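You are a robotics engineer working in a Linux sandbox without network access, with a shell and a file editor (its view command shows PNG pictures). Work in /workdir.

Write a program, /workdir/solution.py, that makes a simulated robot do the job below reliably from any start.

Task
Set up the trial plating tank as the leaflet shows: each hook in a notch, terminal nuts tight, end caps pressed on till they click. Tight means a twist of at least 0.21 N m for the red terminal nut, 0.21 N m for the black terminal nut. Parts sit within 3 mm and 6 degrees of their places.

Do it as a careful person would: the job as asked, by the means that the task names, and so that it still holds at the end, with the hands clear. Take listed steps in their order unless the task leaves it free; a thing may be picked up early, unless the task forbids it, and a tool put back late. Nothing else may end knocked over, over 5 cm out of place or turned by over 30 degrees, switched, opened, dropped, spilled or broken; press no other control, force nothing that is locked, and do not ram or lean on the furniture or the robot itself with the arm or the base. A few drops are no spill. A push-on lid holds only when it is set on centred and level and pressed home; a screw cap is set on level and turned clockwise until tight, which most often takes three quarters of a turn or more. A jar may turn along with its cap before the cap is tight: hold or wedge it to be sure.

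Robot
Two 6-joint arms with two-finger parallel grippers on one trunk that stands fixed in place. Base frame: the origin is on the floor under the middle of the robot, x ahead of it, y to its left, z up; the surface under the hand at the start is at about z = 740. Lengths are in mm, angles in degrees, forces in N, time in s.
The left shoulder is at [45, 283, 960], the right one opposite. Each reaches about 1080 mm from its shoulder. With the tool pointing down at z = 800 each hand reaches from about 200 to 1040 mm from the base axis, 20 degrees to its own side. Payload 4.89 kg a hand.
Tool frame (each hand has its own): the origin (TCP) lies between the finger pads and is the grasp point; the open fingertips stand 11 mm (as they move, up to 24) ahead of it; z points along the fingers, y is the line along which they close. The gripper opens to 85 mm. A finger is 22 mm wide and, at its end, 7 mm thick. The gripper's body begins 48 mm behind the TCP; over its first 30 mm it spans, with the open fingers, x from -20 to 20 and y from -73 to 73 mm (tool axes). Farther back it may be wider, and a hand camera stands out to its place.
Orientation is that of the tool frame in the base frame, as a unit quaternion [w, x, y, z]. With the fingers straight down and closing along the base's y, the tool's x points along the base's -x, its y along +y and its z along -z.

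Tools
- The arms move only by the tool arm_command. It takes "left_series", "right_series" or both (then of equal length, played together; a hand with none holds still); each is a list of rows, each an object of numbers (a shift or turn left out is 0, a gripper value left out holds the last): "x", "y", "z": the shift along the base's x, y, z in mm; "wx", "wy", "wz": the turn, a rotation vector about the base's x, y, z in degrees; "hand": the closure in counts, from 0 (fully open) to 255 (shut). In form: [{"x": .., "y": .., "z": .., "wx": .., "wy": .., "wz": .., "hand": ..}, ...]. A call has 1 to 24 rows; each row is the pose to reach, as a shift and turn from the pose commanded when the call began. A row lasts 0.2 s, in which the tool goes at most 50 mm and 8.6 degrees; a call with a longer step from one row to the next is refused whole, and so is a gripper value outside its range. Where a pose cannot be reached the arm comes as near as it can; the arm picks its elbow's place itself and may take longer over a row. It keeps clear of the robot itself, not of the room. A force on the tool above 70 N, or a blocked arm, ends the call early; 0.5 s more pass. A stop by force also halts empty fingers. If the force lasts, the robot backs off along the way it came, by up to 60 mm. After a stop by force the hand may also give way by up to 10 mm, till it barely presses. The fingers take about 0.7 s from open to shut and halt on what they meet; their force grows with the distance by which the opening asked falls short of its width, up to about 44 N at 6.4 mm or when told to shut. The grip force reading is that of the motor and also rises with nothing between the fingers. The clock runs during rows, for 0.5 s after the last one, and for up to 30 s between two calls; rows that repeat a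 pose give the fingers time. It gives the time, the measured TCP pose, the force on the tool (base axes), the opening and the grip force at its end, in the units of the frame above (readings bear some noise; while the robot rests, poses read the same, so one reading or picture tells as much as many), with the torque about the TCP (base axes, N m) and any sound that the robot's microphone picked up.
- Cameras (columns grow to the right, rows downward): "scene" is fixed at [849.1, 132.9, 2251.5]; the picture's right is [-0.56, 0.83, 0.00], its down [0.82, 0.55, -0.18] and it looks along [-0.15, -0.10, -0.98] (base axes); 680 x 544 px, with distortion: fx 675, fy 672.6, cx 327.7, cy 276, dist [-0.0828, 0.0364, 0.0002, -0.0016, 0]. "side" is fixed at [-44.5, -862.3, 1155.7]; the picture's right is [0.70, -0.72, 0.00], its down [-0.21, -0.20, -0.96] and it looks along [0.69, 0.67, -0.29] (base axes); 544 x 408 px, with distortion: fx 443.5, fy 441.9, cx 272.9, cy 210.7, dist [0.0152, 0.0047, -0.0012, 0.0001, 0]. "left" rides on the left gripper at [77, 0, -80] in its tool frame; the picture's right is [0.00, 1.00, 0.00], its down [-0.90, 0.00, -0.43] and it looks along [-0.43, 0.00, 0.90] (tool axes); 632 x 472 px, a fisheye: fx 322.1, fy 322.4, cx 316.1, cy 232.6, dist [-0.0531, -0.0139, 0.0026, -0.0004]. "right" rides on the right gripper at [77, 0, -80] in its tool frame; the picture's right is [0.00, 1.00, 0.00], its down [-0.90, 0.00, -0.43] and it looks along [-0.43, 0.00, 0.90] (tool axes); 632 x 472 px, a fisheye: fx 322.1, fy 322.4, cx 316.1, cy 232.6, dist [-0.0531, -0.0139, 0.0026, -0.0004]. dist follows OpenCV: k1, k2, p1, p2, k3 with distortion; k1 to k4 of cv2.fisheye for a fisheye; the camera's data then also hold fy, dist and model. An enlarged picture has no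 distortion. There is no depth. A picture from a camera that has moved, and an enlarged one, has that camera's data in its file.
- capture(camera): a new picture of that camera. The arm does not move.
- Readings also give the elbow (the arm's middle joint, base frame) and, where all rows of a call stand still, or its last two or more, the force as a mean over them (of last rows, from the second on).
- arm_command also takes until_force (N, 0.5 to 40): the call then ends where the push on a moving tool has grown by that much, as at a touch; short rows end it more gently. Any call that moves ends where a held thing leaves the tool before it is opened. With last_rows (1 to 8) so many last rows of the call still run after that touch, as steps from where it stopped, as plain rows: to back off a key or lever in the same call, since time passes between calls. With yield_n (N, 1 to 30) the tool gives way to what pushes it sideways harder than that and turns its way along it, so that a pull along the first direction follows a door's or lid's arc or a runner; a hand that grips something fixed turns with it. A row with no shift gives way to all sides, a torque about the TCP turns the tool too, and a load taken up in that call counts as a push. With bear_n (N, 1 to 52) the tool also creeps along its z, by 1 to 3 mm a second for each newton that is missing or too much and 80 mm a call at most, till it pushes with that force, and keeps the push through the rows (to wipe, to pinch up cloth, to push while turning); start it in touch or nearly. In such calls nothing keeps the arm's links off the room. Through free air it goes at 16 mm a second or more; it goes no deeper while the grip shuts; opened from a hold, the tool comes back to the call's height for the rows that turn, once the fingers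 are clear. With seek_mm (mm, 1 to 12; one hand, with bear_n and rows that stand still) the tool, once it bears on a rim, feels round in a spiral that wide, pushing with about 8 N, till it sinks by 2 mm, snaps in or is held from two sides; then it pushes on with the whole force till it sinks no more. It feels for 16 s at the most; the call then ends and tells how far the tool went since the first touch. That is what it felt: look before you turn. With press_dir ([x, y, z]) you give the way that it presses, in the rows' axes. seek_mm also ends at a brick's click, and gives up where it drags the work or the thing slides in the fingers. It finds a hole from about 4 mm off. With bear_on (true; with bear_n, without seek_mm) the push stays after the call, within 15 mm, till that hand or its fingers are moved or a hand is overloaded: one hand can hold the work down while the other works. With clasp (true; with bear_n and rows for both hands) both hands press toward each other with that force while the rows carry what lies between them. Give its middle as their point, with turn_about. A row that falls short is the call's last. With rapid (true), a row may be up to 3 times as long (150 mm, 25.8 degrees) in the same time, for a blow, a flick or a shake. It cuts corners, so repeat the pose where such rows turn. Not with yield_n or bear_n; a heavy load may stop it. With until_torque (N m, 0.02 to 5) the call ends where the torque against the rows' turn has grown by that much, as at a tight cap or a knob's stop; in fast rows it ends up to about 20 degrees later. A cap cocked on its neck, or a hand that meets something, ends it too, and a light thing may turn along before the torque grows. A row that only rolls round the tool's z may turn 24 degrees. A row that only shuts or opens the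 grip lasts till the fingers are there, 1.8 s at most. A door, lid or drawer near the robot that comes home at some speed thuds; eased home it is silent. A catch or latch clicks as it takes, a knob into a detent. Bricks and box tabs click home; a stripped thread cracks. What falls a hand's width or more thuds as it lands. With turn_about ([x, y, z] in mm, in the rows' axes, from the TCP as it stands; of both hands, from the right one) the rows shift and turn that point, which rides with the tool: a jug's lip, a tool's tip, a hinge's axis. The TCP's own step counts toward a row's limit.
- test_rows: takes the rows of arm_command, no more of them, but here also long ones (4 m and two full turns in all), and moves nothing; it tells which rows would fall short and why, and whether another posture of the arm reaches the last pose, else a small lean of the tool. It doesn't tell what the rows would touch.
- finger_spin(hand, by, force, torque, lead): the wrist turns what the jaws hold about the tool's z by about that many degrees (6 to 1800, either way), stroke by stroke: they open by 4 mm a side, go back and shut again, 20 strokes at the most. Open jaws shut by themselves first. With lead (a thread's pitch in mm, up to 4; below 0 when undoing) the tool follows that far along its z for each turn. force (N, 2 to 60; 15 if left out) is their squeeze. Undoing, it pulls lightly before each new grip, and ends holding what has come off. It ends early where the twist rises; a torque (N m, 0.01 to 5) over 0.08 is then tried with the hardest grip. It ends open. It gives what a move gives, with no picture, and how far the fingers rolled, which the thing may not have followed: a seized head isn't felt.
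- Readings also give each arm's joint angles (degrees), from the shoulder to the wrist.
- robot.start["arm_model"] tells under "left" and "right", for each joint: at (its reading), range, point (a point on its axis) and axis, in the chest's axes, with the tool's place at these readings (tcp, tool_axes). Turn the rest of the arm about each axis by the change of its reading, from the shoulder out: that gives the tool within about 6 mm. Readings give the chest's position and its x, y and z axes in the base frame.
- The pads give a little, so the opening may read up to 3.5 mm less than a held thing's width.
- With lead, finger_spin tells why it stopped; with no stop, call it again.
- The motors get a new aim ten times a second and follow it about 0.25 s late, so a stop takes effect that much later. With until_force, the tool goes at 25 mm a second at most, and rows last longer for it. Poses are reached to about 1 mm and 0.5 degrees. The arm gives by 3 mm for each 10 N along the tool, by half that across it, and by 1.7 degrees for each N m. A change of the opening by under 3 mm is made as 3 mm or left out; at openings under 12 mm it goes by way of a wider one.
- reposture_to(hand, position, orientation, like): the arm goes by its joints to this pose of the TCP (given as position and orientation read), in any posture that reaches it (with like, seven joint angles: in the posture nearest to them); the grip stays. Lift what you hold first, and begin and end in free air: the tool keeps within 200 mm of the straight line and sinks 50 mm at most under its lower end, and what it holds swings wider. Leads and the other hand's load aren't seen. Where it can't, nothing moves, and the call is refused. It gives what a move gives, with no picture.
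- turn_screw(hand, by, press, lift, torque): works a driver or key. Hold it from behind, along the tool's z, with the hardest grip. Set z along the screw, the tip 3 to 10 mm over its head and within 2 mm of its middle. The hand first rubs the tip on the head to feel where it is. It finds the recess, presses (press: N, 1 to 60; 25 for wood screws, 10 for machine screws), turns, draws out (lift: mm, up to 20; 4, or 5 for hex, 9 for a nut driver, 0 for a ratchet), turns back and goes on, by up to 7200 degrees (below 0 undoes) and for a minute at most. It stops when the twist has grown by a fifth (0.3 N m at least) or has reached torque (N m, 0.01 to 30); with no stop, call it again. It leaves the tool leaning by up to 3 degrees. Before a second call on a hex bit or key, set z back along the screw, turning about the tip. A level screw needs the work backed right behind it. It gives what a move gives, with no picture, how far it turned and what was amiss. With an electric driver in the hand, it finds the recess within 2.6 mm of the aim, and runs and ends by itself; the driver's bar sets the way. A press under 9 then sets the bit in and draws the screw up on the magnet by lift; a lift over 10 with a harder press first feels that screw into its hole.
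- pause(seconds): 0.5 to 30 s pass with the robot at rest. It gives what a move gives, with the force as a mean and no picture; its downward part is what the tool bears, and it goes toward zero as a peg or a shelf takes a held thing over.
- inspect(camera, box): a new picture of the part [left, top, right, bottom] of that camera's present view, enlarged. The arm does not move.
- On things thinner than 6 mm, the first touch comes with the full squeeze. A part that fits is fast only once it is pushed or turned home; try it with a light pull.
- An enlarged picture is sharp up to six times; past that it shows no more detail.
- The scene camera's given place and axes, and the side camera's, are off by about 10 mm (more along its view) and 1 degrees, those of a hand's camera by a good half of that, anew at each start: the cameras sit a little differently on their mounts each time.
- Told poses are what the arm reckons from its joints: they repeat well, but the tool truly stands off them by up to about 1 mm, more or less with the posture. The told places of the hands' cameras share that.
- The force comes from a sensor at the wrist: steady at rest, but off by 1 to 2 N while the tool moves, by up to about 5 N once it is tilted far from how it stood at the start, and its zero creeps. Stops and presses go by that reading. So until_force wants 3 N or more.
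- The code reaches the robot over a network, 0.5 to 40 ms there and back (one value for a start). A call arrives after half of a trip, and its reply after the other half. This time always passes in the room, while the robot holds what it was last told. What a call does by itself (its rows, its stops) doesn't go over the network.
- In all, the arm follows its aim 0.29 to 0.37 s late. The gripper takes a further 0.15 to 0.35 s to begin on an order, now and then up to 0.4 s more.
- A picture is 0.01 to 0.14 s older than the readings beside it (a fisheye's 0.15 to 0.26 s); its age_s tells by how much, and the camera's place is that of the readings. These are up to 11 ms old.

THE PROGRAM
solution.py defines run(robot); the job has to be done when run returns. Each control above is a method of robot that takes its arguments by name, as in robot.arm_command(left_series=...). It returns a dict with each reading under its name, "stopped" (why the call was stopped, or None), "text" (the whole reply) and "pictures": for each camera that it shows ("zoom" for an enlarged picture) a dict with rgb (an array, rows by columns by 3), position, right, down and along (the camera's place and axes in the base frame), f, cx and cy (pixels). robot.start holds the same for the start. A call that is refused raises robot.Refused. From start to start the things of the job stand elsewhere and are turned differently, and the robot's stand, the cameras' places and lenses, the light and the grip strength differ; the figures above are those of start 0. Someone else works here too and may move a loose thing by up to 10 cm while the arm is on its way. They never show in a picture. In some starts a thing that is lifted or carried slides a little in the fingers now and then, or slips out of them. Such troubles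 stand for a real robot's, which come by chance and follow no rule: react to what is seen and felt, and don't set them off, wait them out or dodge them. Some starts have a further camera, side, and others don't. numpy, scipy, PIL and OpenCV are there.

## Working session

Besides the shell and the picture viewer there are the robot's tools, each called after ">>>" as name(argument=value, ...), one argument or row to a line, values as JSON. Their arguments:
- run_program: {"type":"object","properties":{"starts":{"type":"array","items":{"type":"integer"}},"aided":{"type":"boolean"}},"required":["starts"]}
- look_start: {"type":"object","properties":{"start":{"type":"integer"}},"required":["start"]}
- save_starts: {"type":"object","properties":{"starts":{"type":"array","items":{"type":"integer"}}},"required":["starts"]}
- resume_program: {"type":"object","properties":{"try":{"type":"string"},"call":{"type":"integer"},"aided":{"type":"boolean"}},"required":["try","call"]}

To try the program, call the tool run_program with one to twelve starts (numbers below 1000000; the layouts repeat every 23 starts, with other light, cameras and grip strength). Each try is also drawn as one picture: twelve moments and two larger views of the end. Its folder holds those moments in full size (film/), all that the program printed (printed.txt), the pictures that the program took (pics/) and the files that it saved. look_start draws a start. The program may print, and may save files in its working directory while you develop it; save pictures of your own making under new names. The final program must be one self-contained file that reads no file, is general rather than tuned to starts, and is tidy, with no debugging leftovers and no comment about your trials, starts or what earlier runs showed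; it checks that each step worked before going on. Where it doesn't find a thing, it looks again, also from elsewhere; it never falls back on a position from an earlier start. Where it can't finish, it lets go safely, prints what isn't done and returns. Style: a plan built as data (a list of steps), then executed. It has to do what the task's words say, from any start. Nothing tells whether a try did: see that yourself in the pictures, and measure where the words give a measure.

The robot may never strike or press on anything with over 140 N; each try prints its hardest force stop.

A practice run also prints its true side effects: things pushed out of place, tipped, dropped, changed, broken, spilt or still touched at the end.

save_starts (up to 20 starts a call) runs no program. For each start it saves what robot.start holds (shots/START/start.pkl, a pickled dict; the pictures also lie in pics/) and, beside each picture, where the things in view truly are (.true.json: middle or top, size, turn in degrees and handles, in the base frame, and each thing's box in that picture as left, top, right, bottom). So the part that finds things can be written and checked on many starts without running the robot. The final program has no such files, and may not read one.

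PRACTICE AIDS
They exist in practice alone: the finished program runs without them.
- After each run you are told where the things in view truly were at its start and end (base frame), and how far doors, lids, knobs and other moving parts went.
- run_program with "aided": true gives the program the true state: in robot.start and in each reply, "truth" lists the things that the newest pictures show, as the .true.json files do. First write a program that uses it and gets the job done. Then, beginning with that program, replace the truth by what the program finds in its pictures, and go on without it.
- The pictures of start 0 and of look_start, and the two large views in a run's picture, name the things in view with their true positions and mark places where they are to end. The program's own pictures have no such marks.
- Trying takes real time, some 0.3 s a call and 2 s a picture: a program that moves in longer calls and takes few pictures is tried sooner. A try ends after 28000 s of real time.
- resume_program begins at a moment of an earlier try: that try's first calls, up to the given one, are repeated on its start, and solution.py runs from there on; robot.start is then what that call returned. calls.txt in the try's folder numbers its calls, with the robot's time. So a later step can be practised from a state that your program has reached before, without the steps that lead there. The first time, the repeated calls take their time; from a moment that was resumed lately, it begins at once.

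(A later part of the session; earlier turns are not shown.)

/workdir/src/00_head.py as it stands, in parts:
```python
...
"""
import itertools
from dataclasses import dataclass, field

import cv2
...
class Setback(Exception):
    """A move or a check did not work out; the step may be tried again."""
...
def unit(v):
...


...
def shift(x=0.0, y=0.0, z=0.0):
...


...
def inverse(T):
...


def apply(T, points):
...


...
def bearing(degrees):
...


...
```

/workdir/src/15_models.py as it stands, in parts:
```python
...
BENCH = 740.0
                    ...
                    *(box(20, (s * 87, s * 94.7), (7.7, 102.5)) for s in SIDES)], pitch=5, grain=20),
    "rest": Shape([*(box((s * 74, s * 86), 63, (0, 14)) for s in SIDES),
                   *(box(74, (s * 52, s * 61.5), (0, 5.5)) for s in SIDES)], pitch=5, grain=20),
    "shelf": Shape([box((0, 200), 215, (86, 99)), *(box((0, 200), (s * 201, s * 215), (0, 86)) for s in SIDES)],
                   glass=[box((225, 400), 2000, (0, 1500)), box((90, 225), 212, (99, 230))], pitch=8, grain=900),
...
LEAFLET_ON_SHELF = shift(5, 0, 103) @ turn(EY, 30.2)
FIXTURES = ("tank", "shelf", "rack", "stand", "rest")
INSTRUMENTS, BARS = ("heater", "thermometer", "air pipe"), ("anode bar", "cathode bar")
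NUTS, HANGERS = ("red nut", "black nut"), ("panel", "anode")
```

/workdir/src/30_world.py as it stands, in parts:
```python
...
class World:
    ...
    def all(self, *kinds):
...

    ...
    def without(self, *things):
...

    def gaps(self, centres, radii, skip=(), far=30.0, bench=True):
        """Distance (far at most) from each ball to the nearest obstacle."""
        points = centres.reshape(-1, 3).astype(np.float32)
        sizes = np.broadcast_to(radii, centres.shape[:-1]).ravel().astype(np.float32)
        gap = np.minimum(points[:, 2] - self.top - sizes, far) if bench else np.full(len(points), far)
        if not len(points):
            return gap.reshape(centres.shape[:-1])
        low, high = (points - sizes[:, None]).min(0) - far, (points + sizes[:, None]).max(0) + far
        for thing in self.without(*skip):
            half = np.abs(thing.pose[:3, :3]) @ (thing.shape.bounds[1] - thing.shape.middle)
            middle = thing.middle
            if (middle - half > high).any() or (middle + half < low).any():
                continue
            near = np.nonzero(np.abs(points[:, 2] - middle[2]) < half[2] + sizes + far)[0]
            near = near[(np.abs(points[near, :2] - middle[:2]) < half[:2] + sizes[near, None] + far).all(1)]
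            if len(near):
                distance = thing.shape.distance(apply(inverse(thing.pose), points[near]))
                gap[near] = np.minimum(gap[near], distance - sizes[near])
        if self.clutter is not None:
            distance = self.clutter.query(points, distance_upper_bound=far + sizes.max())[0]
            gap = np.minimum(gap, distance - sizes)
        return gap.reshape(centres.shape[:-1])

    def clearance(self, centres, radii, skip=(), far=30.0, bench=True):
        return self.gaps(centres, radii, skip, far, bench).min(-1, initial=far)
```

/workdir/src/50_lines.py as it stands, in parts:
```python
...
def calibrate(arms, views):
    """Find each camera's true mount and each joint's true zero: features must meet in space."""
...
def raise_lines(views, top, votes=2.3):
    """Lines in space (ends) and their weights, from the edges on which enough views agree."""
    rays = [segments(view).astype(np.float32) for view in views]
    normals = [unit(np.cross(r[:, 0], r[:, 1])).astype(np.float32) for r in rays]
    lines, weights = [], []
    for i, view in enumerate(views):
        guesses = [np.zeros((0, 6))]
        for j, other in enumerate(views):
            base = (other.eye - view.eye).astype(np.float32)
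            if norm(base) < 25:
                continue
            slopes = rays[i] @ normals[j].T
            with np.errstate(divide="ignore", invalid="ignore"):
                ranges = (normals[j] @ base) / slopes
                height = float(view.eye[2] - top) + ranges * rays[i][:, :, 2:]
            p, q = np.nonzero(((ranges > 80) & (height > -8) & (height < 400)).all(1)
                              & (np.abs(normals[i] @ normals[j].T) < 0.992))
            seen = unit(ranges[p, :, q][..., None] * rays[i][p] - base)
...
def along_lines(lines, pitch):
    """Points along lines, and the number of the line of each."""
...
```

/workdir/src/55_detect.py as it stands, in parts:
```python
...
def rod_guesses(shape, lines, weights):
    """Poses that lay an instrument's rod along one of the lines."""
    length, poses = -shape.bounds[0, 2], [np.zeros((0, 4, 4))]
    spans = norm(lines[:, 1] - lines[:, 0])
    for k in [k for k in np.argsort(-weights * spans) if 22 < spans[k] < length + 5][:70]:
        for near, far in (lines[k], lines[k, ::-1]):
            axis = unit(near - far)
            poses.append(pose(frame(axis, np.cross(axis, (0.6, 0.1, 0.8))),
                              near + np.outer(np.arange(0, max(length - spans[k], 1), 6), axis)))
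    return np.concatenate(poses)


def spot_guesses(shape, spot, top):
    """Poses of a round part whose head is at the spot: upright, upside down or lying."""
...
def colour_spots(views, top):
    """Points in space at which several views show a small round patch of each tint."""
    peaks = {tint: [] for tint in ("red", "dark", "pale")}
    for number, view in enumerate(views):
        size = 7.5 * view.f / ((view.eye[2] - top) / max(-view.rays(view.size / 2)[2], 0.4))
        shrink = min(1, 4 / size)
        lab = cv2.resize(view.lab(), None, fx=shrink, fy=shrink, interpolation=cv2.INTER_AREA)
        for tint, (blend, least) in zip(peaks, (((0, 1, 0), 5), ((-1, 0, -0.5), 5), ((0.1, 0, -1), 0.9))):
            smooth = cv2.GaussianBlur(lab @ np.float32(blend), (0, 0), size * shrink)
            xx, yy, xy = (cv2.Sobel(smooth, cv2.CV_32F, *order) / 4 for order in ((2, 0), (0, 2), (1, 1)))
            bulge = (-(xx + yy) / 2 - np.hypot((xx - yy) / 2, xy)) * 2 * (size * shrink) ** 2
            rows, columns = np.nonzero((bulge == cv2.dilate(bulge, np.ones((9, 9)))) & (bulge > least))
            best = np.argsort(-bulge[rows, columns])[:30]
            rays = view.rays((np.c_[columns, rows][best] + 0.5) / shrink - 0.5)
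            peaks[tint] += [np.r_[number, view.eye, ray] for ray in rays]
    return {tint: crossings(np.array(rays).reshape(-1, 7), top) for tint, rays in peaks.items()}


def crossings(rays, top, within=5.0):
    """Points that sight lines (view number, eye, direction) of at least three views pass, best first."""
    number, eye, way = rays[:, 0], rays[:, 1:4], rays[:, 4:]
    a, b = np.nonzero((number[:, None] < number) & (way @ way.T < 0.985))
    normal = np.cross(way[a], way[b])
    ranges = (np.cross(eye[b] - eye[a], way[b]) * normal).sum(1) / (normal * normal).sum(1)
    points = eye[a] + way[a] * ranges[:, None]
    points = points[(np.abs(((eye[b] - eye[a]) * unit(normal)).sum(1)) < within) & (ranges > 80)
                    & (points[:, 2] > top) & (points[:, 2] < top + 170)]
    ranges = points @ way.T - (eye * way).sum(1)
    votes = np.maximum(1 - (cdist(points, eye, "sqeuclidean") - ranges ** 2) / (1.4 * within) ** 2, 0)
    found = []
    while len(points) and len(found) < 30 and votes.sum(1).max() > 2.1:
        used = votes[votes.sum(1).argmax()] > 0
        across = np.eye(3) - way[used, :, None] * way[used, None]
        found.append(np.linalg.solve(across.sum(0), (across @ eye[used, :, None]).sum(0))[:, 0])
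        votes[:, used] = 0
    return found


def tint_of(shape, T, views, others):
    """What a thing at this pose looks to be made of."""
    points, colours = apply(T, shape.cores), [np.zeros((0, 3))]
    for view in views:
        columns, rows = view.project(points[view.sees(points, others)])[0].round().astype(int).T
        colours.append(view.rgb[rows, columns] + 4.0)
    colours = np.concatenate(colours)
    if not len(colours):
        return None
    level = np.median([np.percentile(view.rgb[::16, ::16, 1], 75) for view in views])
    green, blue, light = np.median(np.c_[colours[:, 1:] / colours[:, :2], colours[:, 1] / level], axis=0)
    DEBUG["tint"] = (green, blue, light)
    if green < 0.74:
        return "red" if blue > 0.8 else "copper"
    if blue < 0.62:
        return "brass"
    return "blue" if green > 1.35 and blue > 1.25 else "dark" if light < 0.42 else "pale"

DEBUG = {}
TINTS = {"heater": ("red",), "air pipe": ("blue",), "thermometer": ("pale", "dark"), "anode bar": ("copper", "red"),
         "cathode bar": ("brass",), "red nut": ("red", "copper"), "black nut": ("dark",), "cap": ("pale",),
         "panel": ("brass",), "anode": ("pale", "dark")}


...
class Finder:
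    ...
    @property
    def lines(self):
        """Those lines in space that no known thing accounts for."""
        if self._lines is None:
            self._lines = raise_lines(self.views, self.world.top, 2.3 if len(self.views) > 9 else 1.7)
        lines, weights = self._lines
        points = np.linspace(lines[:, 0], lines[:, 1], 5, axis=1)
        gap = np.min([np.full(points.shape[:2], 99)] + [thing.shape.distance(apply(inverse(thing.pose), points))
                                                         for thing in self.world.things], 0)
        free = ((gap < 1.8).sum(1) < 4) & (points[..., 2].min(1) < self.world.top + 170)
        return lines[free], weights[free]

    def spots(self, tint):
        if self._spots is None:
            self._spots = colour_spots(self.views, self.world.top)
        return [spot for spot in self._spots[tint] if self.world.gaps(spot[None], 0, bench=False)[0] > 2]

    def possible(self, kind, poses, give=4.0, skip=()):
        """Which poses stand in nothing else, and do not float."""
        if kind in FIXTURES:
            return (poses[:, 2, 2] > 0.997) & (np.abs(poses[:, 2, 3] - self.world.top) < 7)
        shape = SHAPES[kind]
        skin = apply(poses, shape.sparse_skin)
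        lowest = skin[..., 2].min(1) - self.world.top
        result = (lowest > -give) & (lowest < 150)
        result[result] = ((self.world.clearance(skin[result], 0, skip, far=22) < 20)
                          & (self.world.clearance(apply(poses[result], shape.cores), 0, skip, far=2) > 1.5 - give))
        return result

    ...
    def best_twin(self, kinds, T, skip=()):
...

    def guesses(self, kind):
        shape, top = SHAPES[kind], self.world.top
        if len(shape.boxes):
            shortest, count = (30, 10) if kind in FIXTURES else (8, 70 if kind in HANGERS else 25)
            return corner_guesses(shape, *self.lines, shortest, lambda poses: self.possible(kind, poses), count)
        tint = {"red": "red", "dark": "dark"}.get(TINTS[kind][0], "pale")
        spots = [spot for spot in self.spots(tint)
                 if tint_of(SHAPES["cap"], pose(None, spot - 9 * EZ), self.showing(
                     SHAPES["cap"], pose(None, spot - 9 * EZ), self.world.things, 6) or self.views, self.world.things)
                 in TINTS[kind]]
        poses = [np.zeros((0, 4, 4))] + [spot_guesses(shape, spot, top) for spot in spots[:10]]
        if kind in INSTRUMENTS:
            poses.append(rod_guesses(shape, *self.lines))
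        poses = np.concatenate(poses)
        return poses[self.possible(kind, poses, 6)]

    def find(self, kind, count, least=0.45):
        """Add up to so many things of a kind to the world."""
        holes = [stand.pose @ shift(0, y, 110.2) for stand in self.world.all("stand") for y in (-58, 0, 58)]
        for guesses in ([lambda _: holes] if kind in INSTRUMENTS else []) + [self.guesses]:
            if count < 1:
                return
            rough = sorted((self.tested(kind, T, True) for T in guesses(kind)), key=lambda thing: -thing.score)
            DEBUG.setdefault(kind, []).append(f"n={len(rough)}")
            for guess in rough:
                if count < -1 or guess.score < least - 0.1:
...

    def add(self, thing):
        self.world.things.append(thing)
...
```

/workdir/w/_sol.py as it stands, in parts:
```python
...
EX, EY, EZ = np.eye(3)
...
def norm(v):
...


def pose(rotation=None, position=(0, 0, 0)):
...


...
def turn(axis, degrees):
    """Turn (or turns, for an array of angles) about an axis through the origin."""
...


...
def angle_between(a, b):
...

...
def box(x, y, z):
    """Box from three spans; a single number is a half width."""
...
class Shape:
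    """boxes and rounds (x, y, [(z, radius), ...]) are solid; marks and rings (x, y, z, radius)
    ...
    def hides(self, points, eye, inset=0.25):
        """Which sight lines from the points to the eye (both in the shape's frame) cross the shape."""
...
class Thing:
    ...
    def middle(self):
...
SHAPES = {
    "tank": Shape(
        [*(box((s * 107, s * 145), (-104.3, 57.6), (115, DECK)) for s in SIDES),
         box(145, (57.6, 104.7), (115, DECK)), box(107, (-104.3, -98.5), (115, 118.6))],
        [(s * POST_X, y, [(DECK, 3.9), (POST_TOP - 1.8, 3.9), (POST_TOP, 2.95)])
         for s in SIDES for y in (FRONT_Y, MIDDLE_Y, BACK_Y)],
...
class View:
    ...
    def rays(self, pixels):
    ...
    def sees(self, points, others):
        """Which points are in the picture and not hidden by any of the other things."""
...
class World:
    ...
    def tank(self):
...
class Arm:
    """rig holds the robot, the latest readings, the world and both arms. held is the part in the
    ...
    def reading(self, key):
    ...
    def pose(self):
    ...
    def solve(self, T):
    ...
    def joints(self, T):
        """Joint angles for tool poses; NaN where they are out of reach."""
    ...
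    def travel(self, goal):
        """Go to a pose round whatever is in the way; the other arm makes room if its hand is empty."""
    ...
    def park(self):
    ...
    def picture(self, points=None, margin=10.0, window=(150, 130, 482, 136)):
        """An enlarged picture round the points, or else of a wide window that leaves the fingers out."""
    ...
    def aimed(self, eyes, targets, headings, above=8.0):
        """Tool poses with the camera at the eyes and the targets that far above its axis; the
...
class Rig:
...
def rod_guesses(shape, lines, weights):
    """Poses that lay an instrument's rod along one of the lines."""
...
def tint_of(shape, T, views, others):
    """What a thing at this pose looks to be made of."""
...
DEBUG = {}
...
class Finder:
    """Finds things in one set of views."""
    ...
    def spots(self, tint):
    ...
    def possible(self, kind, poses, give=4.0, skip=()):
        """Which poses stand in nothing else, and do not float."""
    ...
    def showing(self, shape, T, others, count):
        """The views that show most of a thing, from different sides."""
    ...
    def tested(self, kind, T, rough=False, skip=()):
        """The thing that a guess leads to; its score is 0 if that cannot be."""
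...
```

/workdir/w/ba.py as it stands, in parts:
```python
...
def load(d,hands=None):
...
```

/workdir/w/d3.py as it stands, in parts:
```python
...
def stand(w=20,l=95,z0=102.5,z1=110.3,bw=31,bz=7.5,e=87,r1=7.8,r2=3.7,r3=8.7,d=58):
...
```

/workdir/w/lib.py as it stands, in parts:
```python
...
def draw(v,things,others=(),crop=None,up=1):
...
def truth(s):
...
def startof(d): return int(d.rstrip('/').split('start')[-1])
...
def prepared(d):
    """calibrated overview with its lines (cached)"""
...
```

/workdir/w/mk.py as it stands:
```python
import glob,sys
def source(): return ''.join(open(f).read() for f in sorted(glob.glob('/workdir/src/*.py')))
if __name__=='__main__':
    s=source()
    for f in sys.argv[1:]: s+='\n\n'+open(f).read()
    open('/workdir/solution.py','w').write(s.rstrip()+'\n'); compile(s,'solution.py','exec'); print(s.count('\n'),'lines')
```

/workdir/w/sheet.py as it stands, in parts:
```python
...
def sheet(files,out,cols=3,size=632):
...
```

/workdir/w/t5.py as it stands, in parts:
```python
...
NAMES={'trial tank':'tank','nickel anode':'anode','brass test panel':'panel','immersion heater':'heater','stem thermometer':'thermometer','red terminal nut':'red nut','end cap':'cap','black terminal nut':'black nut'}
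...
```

```bash
cd /workdir && export OMP_NUM_THREADS=1 OPENBLAS_NUM_THREADS=1; cat >> w/lib.py <<'E'
def load_things(rig,d,drop=()):
    rig.world.things=[Thing(k,SHAPES[k],T,s) for k,T,s in pickle.load(open(d+'/things.pkl','rb')) if k not in drop]; rig.world.top=rig.world.tank.pose[2,3]
E
cat > w/t6.py <<'E'
from lib import *
from t5 import NAMES
ims=[]
for d in sys.argv[1:]:
    rig,V,L,W=prepared(d); F=Finder(rig.world,V['over']); F._lines=L,W; load_things(rig,d,('thermometer','cap','black nut','red nut')); print(d)
    th=[t for t in truth(startof(d)) if 'thermo' in t['name']][0]; S=SHAPES['thermometer']; res=[]
    for y in range(0,360,6):
        T=turn(EZ,y)@turn(EX,th['tilt']); T[:3,3]=np.array(th['centre'])-T[:3,:3]@S.middle; res.append(F.tested('thermometer',T,True))
    b=max(res,key=lambda t:t.score); f=F.tested('thermometer',b.pose); print(' thermo',th['centre'],th['tilt'],b.score,f.score,f.middle,sol.DEBUG['tint'])
    G=rod_guesses(S,*F.lines); e=norm(G[:,:3,3]-f.pose[:3,3])+angle_between(G[:,:3,2],f.pose[:3,2]); print('  nearest guess',np.sort(e)[:3],e.argmin(),len(G),F.possible('thermometer',G[e.argsort()[:3]],6))
    ims+=[draw(v,[f],rig.world.things,crop=1,up=3) for v in F.showing(S,f.pose,rig.world.things,3)]
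    for tint in ('dark','pale'):
        print(' ',tint,end=' ')
        for s in F.spots(tint)[:9]:
            T=pose(None,s-9*EZ); print(s.round().astype(int),tint_of(SHAPES['cap'],T,F.showing(SHAPES['cap'],T,rig.world.things,6),rig.world.things),'%.2f'%sol.DEBUG['tint'][2],end='; ')
        print()
sheet(ims,'w/a.png',6,310)
E
python3 w/t6.py runs/006_start{0,1,17} runs/008_start2
```

```text
runs/006_start0
 thermo [725.0, 228.0, 757.0] 91 0.38437525067557066 0.40543298140961165 [723.06 228.67 757.51] (np.float64(1.0051546391752577), np.float64(0.9150717703349283), np.float64(0.6446540880503144))
  nearest guess [2.77 3.19 5.69] 5 854 [ True  True  True]
  dark [838  69 894] pale 0.54; [ 825 -205  866] red 0.38; [ 744 -107  874] dark 0.36; [624 461 752] pale 0.48; [700 424 755] pale 0.43; [756 563 751] dark 0.27; [626 422 754] pale 0.48; [726 107 751] dark 0.37; [698 553 752] dark 0.28; 
  pale [ 558 -260  757] pale 1.36; [724 453 761] pale 0.67; [623 421 752] pale 0.57; [649 452 759] pale 0.67; [ 599 -377  759] pale 0.44; [731 518 759] pale 0.72; [851   6 908] dark 0.37; [760 193 761] pale 0.88; [ 532 -390  753] pale 1.45; 
runs/006_start1
 thermo [716.0, 343.0, 762.0] 96 0.4352528071073306 0.4392769960550883 [714.45 343.5  762.49] (np.float64(1.0161332292479832), np.float64(0.8571068548387097), np.float64(0.6529126213592233))
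  nearest guess [ 4.29  4.65 48.16] 10 1012 [ True  True  True]
  dark [719  97 752] dark 0.41; [729  57 747] dark 0.34; [709 460 756] pale 0.52; [577 369 748] pale 0.51; [651 456 750] dark 0.30; [540 465 750] dark 0.30; [473 -68 748] dark 0.37; [650 369 751] pale 0.49; [824 518 768] pale 0.45; 
  pale [747  55 764] pale 0.54; [739  96 766] pale 0.48; [686 422 756] pale 0.72; [676 357 759] pale 0.70; [601 358 756] pale 0.70; [565 420 756] pale 0.74; [718  99 743] pale 0.52; [723  52 747] pale 0.53; [675 323 757] pale 0.79; 
runs/006_start17
 thermo [692.0, 357.0, 750.0] 82 0.43823654742826446 0.393806063483055 [692.13 356.13 750.43] (np.float64(0.9880090034786168), np.float64(0.9050030965230469), np.float64(0.7768817204301075))
  nearest guess [ 4.41  5.66 11.18] 3 1044 [ True  True  True]
  dark [ 901 -330  749] dark 0.25; [840 168 894] dark 0.40; [702 -39 866] pale 0.62; [ 614 -350  766] dark 0.35; [653 529 747] pale 0.43; [ 525 -565  775] dark 0.24; [578 530 752] pale 0.46; [ 574 -577  782] copper 0.20; [ 829 -423  738] red 0.27; 
  pale [ 537 -361  755] pale 1.31; [ 900 -330  759] dark 0.30; [ 786 -197  818] pale 0.63; [ 781 -167  821] dark 0.42; [535 288 755] pale 0.53; [ 577 -257  755] pale 0.79; [693 241 763] pale 0.57; [509 291 748] pale 0.49; [673 553 764] pale 0.69; 
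runs/008_start2
 thermo [637.0, 300.0, 808.0] 0 0.6248604383188593 0.5882458137581849 [636.86 300.25 806.47] (np.float64(0.960189855681659), np.float64(0.9006736219502176), np.float64(1.468944099378882))
  nearest guess [207.48 207.97 208.75] 370 840 [ True  True  True]
  dark [ 649 -397  746] dark 0.24; [697 159 757] dark 0.34; [ 812 -379  758] pale 0.44; [650  61 865] dark 0.39; [625 428 753] pale 0.48; [625 467 751] pale 0.46; [ 645 -332  761] dark 0.39; [700 427 753] dark 0.41; [ 617 -398  754] dark 0.35; 
  pale [ 552 -270  753] pale 1.33; [ 591 -304  752] pale 1.28; [ 677 -338  758] pale 0.59; [ 646 -334  754] pale 0.62; [ 422 -146  752] pale 1.29; [ 534 -440  756] pale 0.68; [ 542 -469  755] pale 0.69; [725 455 760] pale 0.72; [649 457 759] pale 0.74; 
```

```bash
cd /workdir && python3 - <<'E'
s=open('src/55_detect.py').read()
s=s.replace("if 22 < spans[k] < length + 5][:70]","if 22 < spans[k] < length + 5][:24]")
s=s.replace('''def crossings(rays, top, within=5.0):
    """Points that sight lines (view number, eye, direction) of at least three views pass, best first."""
    number, eye, way = rays[:, 0], rays[:, 1:4], rays[:, 4:]''','''def crossings(rays, top, within=5.0):
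    """Points that sight lines (view number, eye, direction, strength) of at least three views
    pass, each with the sum of their strengths."""
    number, eye, way = rays[:, 0], rays[:, 1:4], rays[:, 4:7]''')
s=s.replace("len(found) < 30 and","len(found) < 60 and")
s=s.replace("        found.append(np.linalg.solve(across.sum(0), (across @ eye[used, :, None]).sum(0))[:, 0])\n","        found.append((np.linalg.solve(across.sum(0), (across @ eye[used, :, None]).sum(0))[:, 0], rays[used, 7].sum()))\n")
s=s.replace("peaks[tint] += [np.r_[number, view.eye, ray] for ray in rays]","peaks[tint] += [np.r_[number, view.eye, ray, b] for ray, b in zip(rays, bulge[rows, columns][best])]")
s=s.replace("reshape(-1, 7), top) for tint","reshape(-1, 8), top) for tint")
a=s.index("    def spots(self"); b=s.index("    def possible(")
s=s[:a]+'''    def spots(self, tint):
        """Spots of a tint that no known thing accounts for, the plainest first."""
        if self._spots is None:
            self._spots = colour_spots(self.views, self.world.top)
        found = [(strength / (1 + sum(view.sees(spot[None], self.world.things)[0] for view in self.views)), spot)
                 for spot, strength in self._spots[tint] if 2 < self.world.gaps(spot[None], 0, bench=False)[0]
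                 and self.world.gaps(spot[None], 0)[0] < 24]
        return [spot for _, spot in sorted(found, key=lambda pair: -pair[0])]

'''+s[b:]
a=s.index("        tint = {\"red\""); b=s.index("        if kind in INSTRUMENTS:\n            poses.append(rod")
s=s[:a]+'''        probe = SHAPES["cap"]
        places = [pose(None, spot - probe.middle) for spot in self.spots(SPOTS.get(kind, "pale"))[:14]]
        spots = [T[:3, 3] + probe.middle for T in places if tint_of(
            probe, T, self.showing(probe, T, self.world.things, 6), self.world.things) in TINTS[kind]]
        poses = [np.zeros((0, 4, 4))] + [spot_guesses(shape, spot, top) for spot in spots[:3 if kind in INSTRUMENTS else 8]]
'''+s[b:]
s=s.replace('''"black nut": ("dark",), "cap": ("pale",),
         "panel": ("brass",), "anode": ("pale", "dark")}''','''"black nut": ("dark",), "cap": ("pale",),
         "panel": ("brass",), "anode": ("pale", "dark")}
SPOTS = {"heater": "red", "red nut": "red", "black nut": "dark"}''').replace('"dark" if light < 0.42','"dark" if light < 0.55')
s=s.replace('''    DEBUG["tint"] = (green, blue, light)\n''','').replace('\nDEBUG = {}\n','\n\n')
a=s.index("    def find(self"); b=s.index("    def add(self")
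s=s[:a]+'''    def find(self, kind, count, least):
        """Add up to so many things of a kind to the world, and give them."""
        holes = [stand.pose @ shift(0, y, 110.2) for stand in self.world.all("stand") for y in (-58, 0, 58)]
        found = []
        for guesses in ([lambda _: holes] if kind in INSTRUMENTS else []) + [self.guesses]:
            rough = [self.tested(kind, T, True) for T in guesses(kind)] if len(found) < count else []
            for guess in sorted(rough, key=lambda thing: -thing.score)[:count + 8]:
                if (len(found) < count and guess.score > least - 0.1 and self.possible(kind, guess.pose[None], 2.5)[0]
                        and all(norm(guess.middle - other.middle) > 9 for other in self.world.all(kind))):
                    thing = self.best_twin([kind], guess.pose)
                    if thing.score > least:
                        self.add(thing)
                        found.append(thing)
        return found

'''+s[b:]
open('src/55_detect.py','w').write(s)
s=open('src/50_lines.py').read()
s=s.replace("""    lines, weights = [], []
    for i, view""","""    centres = np.array([view.eye + view.rays(view.size / 2) * (view.eye[2] - top) for view in views])
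    lines, weights = [], []
    for i, view""").replace("if norm(base) < 25:","if norm(base) < 25 or norm(centres[i] - centres[j]) > 430:")
open('src/50_lines.py','w').write(s)
s=open('src/15_models.py').read()
a=s.index('    "rest": Shape'); b=s.index('    "shelf": Shape'); s=s[:a]+s[b:]
s=s.replace(', "stand", "rest")',', "stand")')
s=s.replace('''NUTS, HANGERS = ("red nut", "black nut"), ("panel", "anode")
''','''NUTS, HANGERS = ("red nut", "black nut"), ("panel", "anode")
STOCK = {"tank": 1, "shelf": 1, "rack": 1, "stand": 1, "heater": 1, "air pipe": 1, "anode bar": 2, "cathode bar": 1,
         "panel": 3, "anode": 4, "red nut": 2, "black nut": 1, "thermometer": 1, "cap": 3}
''')
open('src/15_models.py','w').write(s)
E
cat > src/60_scout.py <<'E'
# ---------------------------------------------------------------------------------------------
# Looking: the overview, close looks, and the search for what is missing
# ---------------------------------------------------------------------------------------------

OVERVIEW = {  # the camera's place, the spot of the bench that it looks at, its heading
    "right": [((420, -200, 1200), (560, -150), 0), ((380, -20, 1170), (600, -130), -20),
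              ((560, 50, 1230), (680, -120), -60), ((620, -150, 1250), (760, -200), -30),
              ((760, -100, 1270), (900, -170), 0), ((780, -330, 1260), (930, -380), 0),
              ((740, -430, 1260), (900, -620), -30), ((780, -620, 1260), (900, -540), 20),
              ((600, -680, 1220), (880, -620), 10), ((620, -620, 1220), (720, -450), 80),
              ((420, -620, 1170), (600, -420), 60), ((560, -480, 1220), (490, -340), 100),
              ((400, -500, 1220), (500, -480), 0), ((350, -380, 1170), (600, -330), 30),
              ((450, -300, 1170), (820, -150), 10), ((600, -380, 1250), (760, -400), 0),
              ((480, -330, 1200), (620, -500), -45), ((600, -280, 1220), (480, -280), -70)],
    "left": [((420, 200, 1200), (560, 200), 0), ((380, 20, 1170), (620, 130), 20), ((560, -50, 1230), (700, 120), 60),
             ((560, 160, 1220), (490, 20), -100), ((450, 200, 1170), (820, 50), -10), ((620, 150, 1250), (760, 200), 30),
             ((760, 130, 1270), (880, 130), 0), ((720, 330, 1260), (880, 500), 40), ((600, 380, 1250), (760, 330), 0),
             ((760, 560, 1260), (880, 480), -20), ((620, 600, 1220), (740, 350), -80),
             ((420, 620, 1170), (620, 380), -60), ((350, 380, 1170), (600, 330), -30)],
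}
UNSEEN = Shape([box((200, 1500), 1500, (0, 900)), box((800, 1500), 1500, (0, 1000)), box((880, 1500), 1500, (0, 1120))],
               grain=900)
LIKELY, SURE, CONFIRMED = 0.44, 0.57, 0.46


def disc(middle, radius):
    return middle + np.vstack([radius * bearing(np.arange(0, 360, 30)), radius / 2 * bearing(np.arange(15, 360, 60)), [0 * EZ]])


class Scout:
    def __init__(self, rig):
        self.rig, self.world = rig, rig.world

    def missing(self):
        counts = {kind: count - len(self.world.all(kind)) for kind, count in STOCK.items()}
        return {kind: count for kind, count in counts.items() if count > 0}

    def overview(self):
        views = []
        for arm in self.rig.arms:
            if not arm.other.parked:
                arm.other.park()
            for eye, spot, way in OVERVIEW[arm.name]:
                with suppress(Setback):
                    arm.travel(arm.aimed(np.array(eye, float), np.array([*spot, BENCH]), way, 17))
                    views.append(arm.picture())
        return views

    def survey(self):
        """Calibrate the cameras and find everything."""
        self.world.things = [Thing("unseen", UNSEEN, np.eye(4))]
        views = self.overview()
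        calibrate(self.rig.arms, views)
        self.world.things = []
        finder = Finder(self.world, views)
        for kind in FIXTURES:
            finder.find(kind, 1, LIKELY)
        if not self.world.all("tank"):
            raise Setback("the tank was not found")
        found = self.harvest(finder, LIKELY)
        self.note_clutter(finder)
        self.follow_up(finder, found)
        self.note_clutter(finder)

    def harvest(self, finder, least):
        """Find what is missing in these views; what was found may account for what hid another."""
        found = []
        while True:
            new = [thing for kind, count in self.missing().items() if kind not in FIXTURES
                   for thing in finder.find(kind, count, least - 0.08 * (kind == "thermometer"))]
            found += new
            if not any(thing.kind in HANGERS for thing in new):
                return found

    def note_clutter(self, finder):
        """Take strong lines that nothing accounts for as the tops of other things; tall ones reach to the wall."""
        lines, weights = finder.unexplained(400)
        points, whose = along_lines(lines, 5)
        height, gap = points[:, 2] - self.world.top, self.world.gaps(points, 0, far=200, bench=False, clutter=False)
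        apart = (np.abs(points[:, 1] - self.world.tank.middle[1]) > 330) & (gap > 45)
        points = points[(height > 3) & (gap > 9) & (weights[whose] > np.where(apart, 3.2, np.where(height < 30, 6, 14)))]
        tall = points[points[:, 2] > self.world.top + 40]
        tall = tall[self.world.gaps(tall, 0, far=60, bench=False, clutter=False) > 45]
        cells = np.unique((tall // 12).astype(int), axis=0) * 12 + 6
        backs = [np.array([x, y, z]) + (back, 0, -drop) for x, y, z in cells for drop in np.arange(0, z - self.world.top, 20)
                 for back in (range(0, 200, 25) if x > self.wall - 260 else (0,))]
        self.world.clutter = cKDTree(np.vstack([points, np.unique(np.array(backs).reshape(-1, 3) // 8, axis=0) * 8 + 4]))

    @property
    def wall(self):
        shelves = self.world.all("shelf")
        return shelves[0].pose[0, 3] + 225 if shelves else self.world.tank.middle[0] + 400

    def follow_up(self, finder, found, wanted=None):
        """Look closely at doubtful finds, then at the likeliest places for what is still missing."""
        for thing in sorted(found, key=lambda thing: thing.score):
            if thing.score < SURE and thing in self.world.things:
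                self.confirm(thing)
        x, y = np.meshgrid(np.arange(330, self.wall - 10, 20), np.arange(-700, 560, 20))
        cells = np.c_[x.ravel(), y.ravel(), np.full(x.size, self.world.top + 14)]
        cells = cells[self.world.gaps(cells, 0, bench=False, clutter=False) > 1]
        for shelf in self.world.all("shelf"):
            under = apply(inverse(shelf.pose), cells)
            cells = cells[(under[:, 0] < 60) | (np.abs(under[:, 1]) > 215)]
        blind = np.clip(1 - sum(view.sees(cells, self.world.things) for view in finder.views) / 7, 0.02, 1)
        unvisited, around = np.ones(len(cells)), cdist(cells, cells) < 75
        for _ in range(14):
            kinds = [kind for kind in self.missing() if kind not in FIXTURES and wanted in (None, kind)]
            if not kinds:
                return
            lines, weights = finder.lines
            points, whose = along_lines(lines, 5)
            hints = [(points, np.minimum(weights[whose], 8) / 12 * (points[:, 2] < self.world.top + 120))]
            hints += [(spot[None], 14 / (2 + rank)) for kind in kinds if kind in NUTS + ("cap",)
                      for rank, spot in enumerate(finder.spots(SPOTS.get(kind, "pale"))[:4])]
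            signs = sum(((cdist(cells[:, :2], p[:, :2]) < 14) * w).sum(1) for p, w in hints)
            kin = [group for group in (HANGERS + NUTS + ("cap", "rack"), INSTRUMENTS + BARS + ("stand",))
                   if set(group) & set(kinds)]
            kin = np.array([thing.middle for thing in self.world.all("tank", *sum(kin, ()))])
            promise = (blind + np.minimum(signs, 3)) * unvisited * np.exp(-cdist(cells, kin).min(1) / 130)
            near = around[(around @ promise).argmax()]
            place = np.average(cells[near], 0, promise[near] + 1e-9)
            unvisited[norm(cells - place) < 85] *= 0.12
            self.comb(place, 85, cells[near][np.argsort(-promise[near])[:24]])

    def comb(self, place, radius, points=None, views=()):
        """Look at a place from all sides and find what is missing there."""
        ring = disc(place, radius)
        views = list(views) + self.look(ring if points is None else points, 6, ring, views)
        found = self.harvest(Finder(self.world, views), CONFIRMED) if len(views) > 2 else []
        for thing in found:
            if thing.score < SURE - 0.05 and norm(thing.middle - place) > 20:
                self.confirm(thing, False)

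    def search(self, kind, place):
        """Find a lost part again: round the place, else over the whole bench."""
        self.comb(np.array([place[0], place[1], self.world.top + 14]), 140)
        if kind in self.missing():
            finder = Finder(self.world, self.overview())
            self.follow_up(finder, self.harvest(finder, LIKELY), kind)

    def confirm(self, thing, comb=True):
        """Look closely at a thing and mend its pose; if it is not there, forget it and look round."""
        points = apply(thing.pose, thing.shape.points)
        frame_points = np.vstack([points, disc(thing.middle, 45)])
        views, points = [], points[::max(1, len(points) // 40)]
        for count in (3, 2):
            views += self.look(points, count, frame_points, views, (thing,))
            best = Finder(self.world, views).best_twin([thing.kind], thing.pose, (thing,))
            if best.score > CONFIRMED + 0.05 * (count == 3):
                thing.pose, thing.score = best.pose, best.score
                self.refresh(views, thing)
                return True
        self.world.things.remove(thing)
        if comb:
            self.comb(np.array([*thing.middle[:2], self.world.top + 14]), 110, None, views)
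        return False

    def refresh(self, views, *but):
        """Mend the poses of other loose things that these views show well."""
        finder = Finder(self.world, views)
        for thing in self.world.without(*but):
            if thing.kind in STOCK and thing.kind not in FIXTURES and not thing.seat:
                points = apply(thing.pose, thing.shape.points[::7])
                if sum(view.sees(points, self.world.without(thing)).mean() > 0.6 for view in views) > 2:
                    better = finder.tested(thing.kind, thing.pose, False, (thing,))
                    if better.score > SURE - 0.05:
                        thing.pose, thing.score = better.pose, better.score

    def viewpoints(self, arm, points, frame_points, count, earlier, skip):
        """Tool poses from which an arm's camera sees the points from different sides, and their worth."""
        target = (frame_points.min(0) + frame_points.max(0)) / 2
        ways = np.array([bearing(a) * np.sin(t) + EZ * np.cos(t) for t in np.radians((9, 24, 40, 56))
                         for a in np.arange(0, 360, 60 if t < 0.2 else 24)])
        nearest = max(230, 2.3 * norm(frame_points - target).max())
        eyes = np.vstack([target + ways * (nearest + further) for further in (0, 100, 220)])
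        poses = arm.aimed(eyes[:, None], target, np.arange(0, 360, 45))
        q = arm.joints(poses)
        usable = np.isfinite(q[..., 0]) & (poses[..., 2, 2] < -0.45)
        others = [thing for thing in self.world.without(*skip)
                  if thing.kind in FIXTURES + ("leaflet",) or norm(thing.middle - target) < thing.shape.radius + 70]
        seen = np.ones((len(eyes), len(points)), bool)
        for other in others:
            local = inverse(other.pose)
            seen &= ~other.shape.hides(np.tile(apply(local, points), (len(eyes), 1)),
                                       np.repeat(apply(local, eyes), len(points), 0)).reshape(seen.shape)
        ways, need = unit(eyes - target), np.ones(len(points))
        merit = (nearest / norm(eyes - target)) ** 0.6 * (0.7 + 0.3 * ways[:, 2])
        for view in earlier:
            merit *= np.clip(angle_between(ways, view.eye - target) / 35, 0.1, 1)
        chosen, worth, last = [], 0, arm.angles
        while len(chosen) < count and usable.any():
            gain = merit * (seen @ need + 0.01) * usable.any(1)
            k = gain.argmax()
            options = np.nonzero(usable[k])[0]
            gap = arm.clearance(q[k, options], False)
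            usable[k] = False
            if gap.max() > 18:
                effort = norm((q[k, options] - last) * (1, 1, 1, 1, 1, 0.7)) + 1e3 * (gap < 18) - 4 * gap
                chosen.append(poses[k, options[effort.argmin()]])
                last, worth, need = q[k, options[effort.argmin()]], worth + gain[k], need * np.where(seen[k], 0.65, 1)
                merit *= np.clip(angle_between(ways, ways[k]) / 35, 0.1, 1)
        return chosen, worth

    def look(self, points, count, frame_points=None, earlier=(), skip=(), arms=None):
        """Pictures of the points from different sides, with the frame's points in them."""
        frame_points = points if frame_points is None else frame_points
        plans = [(arm, *self.viewpoints(arm, points, frame_points, count, earlier, skip))
                 for arm in arms or self.rig.arms if not arm.held]
        arm, poses, _ = max(plans, key=lambda plan: plan[2] * (1 if plan[0].parked else 1.15))
        views = []
        while poses:
            with suppress(Setback):
                arm.travel(poses.pop(int(norm(arm.joints(np.array(poses)) - arm.angles).argmin())))
                views.append(arm.picture(frame_points))
        return views


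E
python3 - <<'E'
s=open('/workdir/src/55_detect.py').read()
s=s.replace('''    def lines(self):
        """Those lines in space that no known thing accounts for."""
''','''    def lines(self):
        return self.unexplained(170)

    def unexplained(self, height):
        """Those lines in space, up to a height, that no known thing accounts for."""
''').replace("self.world.top + 170)\n        return lines[free]","self.world.top + height)\n        return lines[free]")
s=s.replace("if 2 < self.world.gaps(spot[None], 0, bench=False)[0]","if 2 < self.world.gaps(spot[None], 0, bench=False, clutter=False)[0]")
s=s.replace("& (self.world.clearance(apply(poses[result], shape.cores), 0, skip, far=2) > 1.5 - give))","& (self.world.clearance(cores, 0, skip, far=2, clutter=False) > 1.5 - give))").replace("        result[result] = ((self","        cores = apply(poses[result], shape.cores)\n        result[result] = ((self")
open('/workdir/src/55_detect.py','w').write(s)
s=open('/workdir/src/30_world.py').read()
s=s.replace("far=30.0, bench=True):\n        \"\"\"Dist","far=30.0, bench=True, clutter=True):\n        \"\"\"Dist").replace("if self.clutter is not None:","if clutter and self.clutter is not None:")
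s=s.replace('''    def clearance(self, centres, radii, skip=(), far=30.0, bench=True):
        return self.gaps(centres, radii, skip, far, bench).min(-1, initial=far)''','''    def clearance(self, centres, radii, skip=(), far=30.0, **options):
        return self.gaps(centres, radii, skip, far, **options).min(-1, initial=far)''')
open('/workdir/src/30_world.py','w').write(s)
s=open('/workdir/src/00_head.py').read()
s=s.replace("import itertools\n","import itertools\nfrom contextlib import suppress\n")
open('/workdir/src/00_head.py','w').write(s)
E
cat > w/trace.py <<'E'
# ---- dev tracing (never in the final program)
import json as _json, time as _time, pickle as _pickle, traceback as _tb
_LOG=dict(views=[]); _OUT=open('trace.txt','w'); _T0=_time.time(); _RIG=[]; _DEPTH=[0]; _TAG=['over']; _CALLS=[0]
def _fmt(v):
    if isinstance(v,Thing): return '<%s %s z%s s%.2f>'%(v.kind,np.round(v.middle).astype(int).tolist() if v.pose is not None else '',np.round(v.pose[:3,2],2).tolist(),v.score)
    if isinstance(v,Arm): return v.name
    if isinstance(v,np.ndarray): return str(np.round(v[:3,3],1).tolist()) if v.shape==(4,4) else str(np.round(v,2).tolist()) if v.size<7 else 'arr'
    if isinstance(v,(list,tuple)): return '['+' '.join(map(_fmt,v))+']' if len(v)<8 and not any(isinstance(x,View) for x in v) else 'n%d'%len(v)
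    if isinstance(v,(float,np.floating)): return '%.2f'%v
    if isinstance(v,(str,int,bool,np.bool_,type(None))): return str(v)
    return getattr(v,'label',type(v).__name__)
def trace(*a):
    _OUT.write('%4d c%d p%d %s%s\n'%(_RIG[0].readings['time_s'] if _RIG else 0,_CALLS[0],len(_LOG['views']),' '*_DEPTH[0],' '.join(map(_fmt,a)))); _OUT.flush()
def _wrap(cls,name,before=True):
    f=getattr(cls,name)
    def g(self,*a,**k):
        if before: trace('>',name,*a)
        _DEPTH[0]+=1
        try: r=f(self,*a,**k)
        except Setback as e: _DEPTH[0]-=1; trace('!',name,str(e)); raise
        _DEPTH[0]-=1
        if r is not None and (before or len(r)): trace('=',name,r)
        return r
    setattr(cls,name,g)
_pic=Arm.picture
def _picture(self,*a,**k):
    v=_pic(self,*a,**k); _CALLS[0]+=1
    _LOG['views'].append(dict(hand=self.name,tag='over' if not a else 'close',pos=self.reading('position').tolist(),opening=self.opening,call=_CALLS[0])); return v
Arm.picture=_picture
_call=Rig.call
def _rcall(self,name,**k):
    if not _RIG: _RIG.append(self)
    r=_call(self,name,**k); _CALLS[0]+=1
    if r['stopped'] and 'until_force' not in k: trace('STOPPED',name,str(r['stopped']))
    return r
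Rig.call=_rcall
def dump(rig,name='state'):
    _json.dump(_LOG,open('log.json','w'))
    _pickle.dump(dict(things=[(t.kind,t.pose,t.score,getattr(t.seat,'label',None)) for t in rig.world.things],top=rig.world.top,cal=[(a.mount,a.zeros) for a in rig.arms],clutter=None if rig.world.clutter is None else rig.world.clutter.data),open(name+'.pkl','wb'))
for _n in ('confirm','comb','search'): _wrap(Scout,_n)
_wrap(Finder,'find',False)
E
cat > w/s3.py <<'E'
_wrap(Arm,'travel',False)
def run(robot):
    rig=Rig(robot); scout=Scout(rig)
    try: scout.survey()
    except Exception: trace(_tb.format_exc()); print(_tb.format_exc()[-300:])
    dump(rig); print(scout.missing(),int(_time.time()-_T0),int(_time.process_time()))
E
python3 w/mk.py w/trace.py w/s3.py
```

```text
1500 lines
```

>>> run_program(
  starts=[0,1],
)

```text
start 0: the program ran to its end; ended at 673 s after 430 calls; force stops 0; side effects: none; picture: runs/010_start0/film.png
truly, at the start (base frame, mm): trial tank middle [613.0, -80.0, 811.0], turned 164.0 degrees; anode bar middle [657.0, 115.0, 761.0], turned 4.0 degrees; nickel anode middle [704.0, -585.0, 745.0], turned 16.0 degrees; nickel anode middle [797.0, -400.0, 750.0], turned -27.0 degrees; cathode bar middle [651.0, 382.0, 747.0], turned 175.0 degrees; brass test panel middle [486.0, -242.0, 744.0], turned 143.0 degrees; brass test panel middle [742.0, -289.0, 752.0], turned -88.0 degrees; brass test panel middle [477.0, -428.0, 744.0], turned 84.0 degrees; anode bar middle [654.0, 157.0, 761.0], turned 4.0 degrees; nickel anode middle [615.0, -500.0, 745.0], turned 51.0 degrees; nickel anode middle [736.0, -419.0, 753.0], turned -169.0 degrees; immersion heater middle [714.0, 291.0, 820.0], turned -86.0 degrees; stem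 thermometer middle [725.0, 228.0, 757.0], turned 51.0 degrees; air pipe middle [656.0, 287.0, 817.0], turned -86.0 degrees; red terminal nut middle [605.0, -284.0, 751.0], turned 76.0 degrees; end cap middle [414.0, -170.0, 749.0], turned 114.0 degrees
truly, at the end (base frame, mm): trial tank middle [613.0, -80.0, 811.0], turned 164.0 degrees; anode bar middle [657.0, 115.0, 761.0], turned 4.0 degrees; nickel anode middle [704.0, -585.0, 745.0], turned 16.0 degrees; nickel anode middle [797.0, -400.0, 750.0], turned -27.0 degrees; cathode bar middle [651.0, 382.0, 747.0], turned 175.0 degrees; brass test panel middle [486.0, -242.0, 744.0], turned 143.0 degrees; brass test panel middle [742.0, -289.0, 752.0], turned -88.0 degrees; brass test panel middle [477.0, -428.0, 744.0], turned 84.0 degrees; anode bar middle [654.0, 157.0, 761.0], turned 4.0 degrees; nickel anode middle [615.0, -500.0, 745.0], turned 51.0 degrees; nickel anode middle [736.0, -419.0, 753.0], turned -169.0 degrees; immersion heater middle [714.0, 291.0, 820.0], turned -86.0 degrees; stem thermometer middle [725.0, 228.0, 757.0], turned 51.0 degrees; air pipe middle [656.0, 287.0, 817.0], turned -86.0 degrees; red terminal nut middle [605.0, -284.0, 751.0], turned 76.0 degrees; end cap middle [414.0, -170.0, 749.0], turned 114.0 degrees
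{'black nut': 1} 337 98

start 1: the program ran to its end; ended at 691 s after 421 calls; force stops 0; side effects: none; picture: runs/010_start1/film.png
truly, at the start (base frame, mm): trial tank middle [621.0, -178.0, 811.0], turned -93.0 degrees; anode bar middle [661.0, 22.0, 761.0], turned 8.0 degrees; nickel anode middle [768.0, -178.0, 745.0], turned -11.0 degrees; nickel anode middle [507.0, -483.0, 745.0], turned 153.0 degrees; cathode bar middle [649.0, 105.0, 761.0], turned 8.0 degrees; brass test panel middle [467.0, -106.0, 761.0], turned -99.0 degrees; brass test panel middle [745.0, -472.0, 750.0], turned -129.0 degrees; brass test panel middle [522.0, -407.0, 752.0], turned 78.0 degrees; anode bar middle [655.0, 64.0, 761.0], turned 8.0 degrees; nickel anode middle [764.0, -362.0, 779.0], turned -93.0 degrees; nickel anode middle [699.0, -401.0, 750.0], turned -100.0 degrees; immersion heater middle [624.0, 236.0, 820.0], turned -80.0 degrees; stem thermometer middle [716.0, 343.0, 762.0], turned -50.0 degrees; air pipe middle [567.0, 226.0, 817.0], turned -80.0 degrees; red terminal nut middle [442.0, -287.0, 751.0], turned 117.0 degrees; end cap middle [397.0, -133.0, 749.0], turned -99.0 degrees
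truly, at the end (base frame, mm): trial tank middle [621.0, -178.0, 811.0], turned -93.0 degrees; anode bar middle [661.0, 22.0, 761.0], turned 8.0 degrees; nickel anode middle [768.0, -178.0, 745.0], turned -11.0 degrees; nickel anode middle [507.0, -483.0, 745.0], turned 153.0 degrees; cathode bar middle [649.0, 105.0, 761.0], turned 8.0 degrees; brass test panel middle [467.0, -106.0, 761.0], turned -99.0 degrees; brass test panel middle [745.0, -472.0, 750.0], turned -129.0 degrees; brass test panel middle [522.0, -407.0, 752.0], turned 78.0 degrees; anode bar middle [655.0, 64.0, 761.0], turned 8.0 degrees; nickel anode middle [764.0, -362.0, 779.0], turned -93.0 degrees; nickel anode middle [699.0, -401.0, 750.0], turned -100.0 degrees; immersion heater middle [624.0, 236.0, 820.0], turned -80.0 degrees; stem thermometer middle [716.0, 343.0, 762.0], turned -50.0 degrees; air pipe middle [567.0, 226.0, 817.0], turned -80.0 degrees; red terminal nut middle [442.0, -287.0, 751.0], turned 117.0 degrees; end cap middle [397.0, -133.0, 749.0], turned -99.0 degrees
{'red nut': 1, 'black nut': 1, 'cap': 2} 395 164
```

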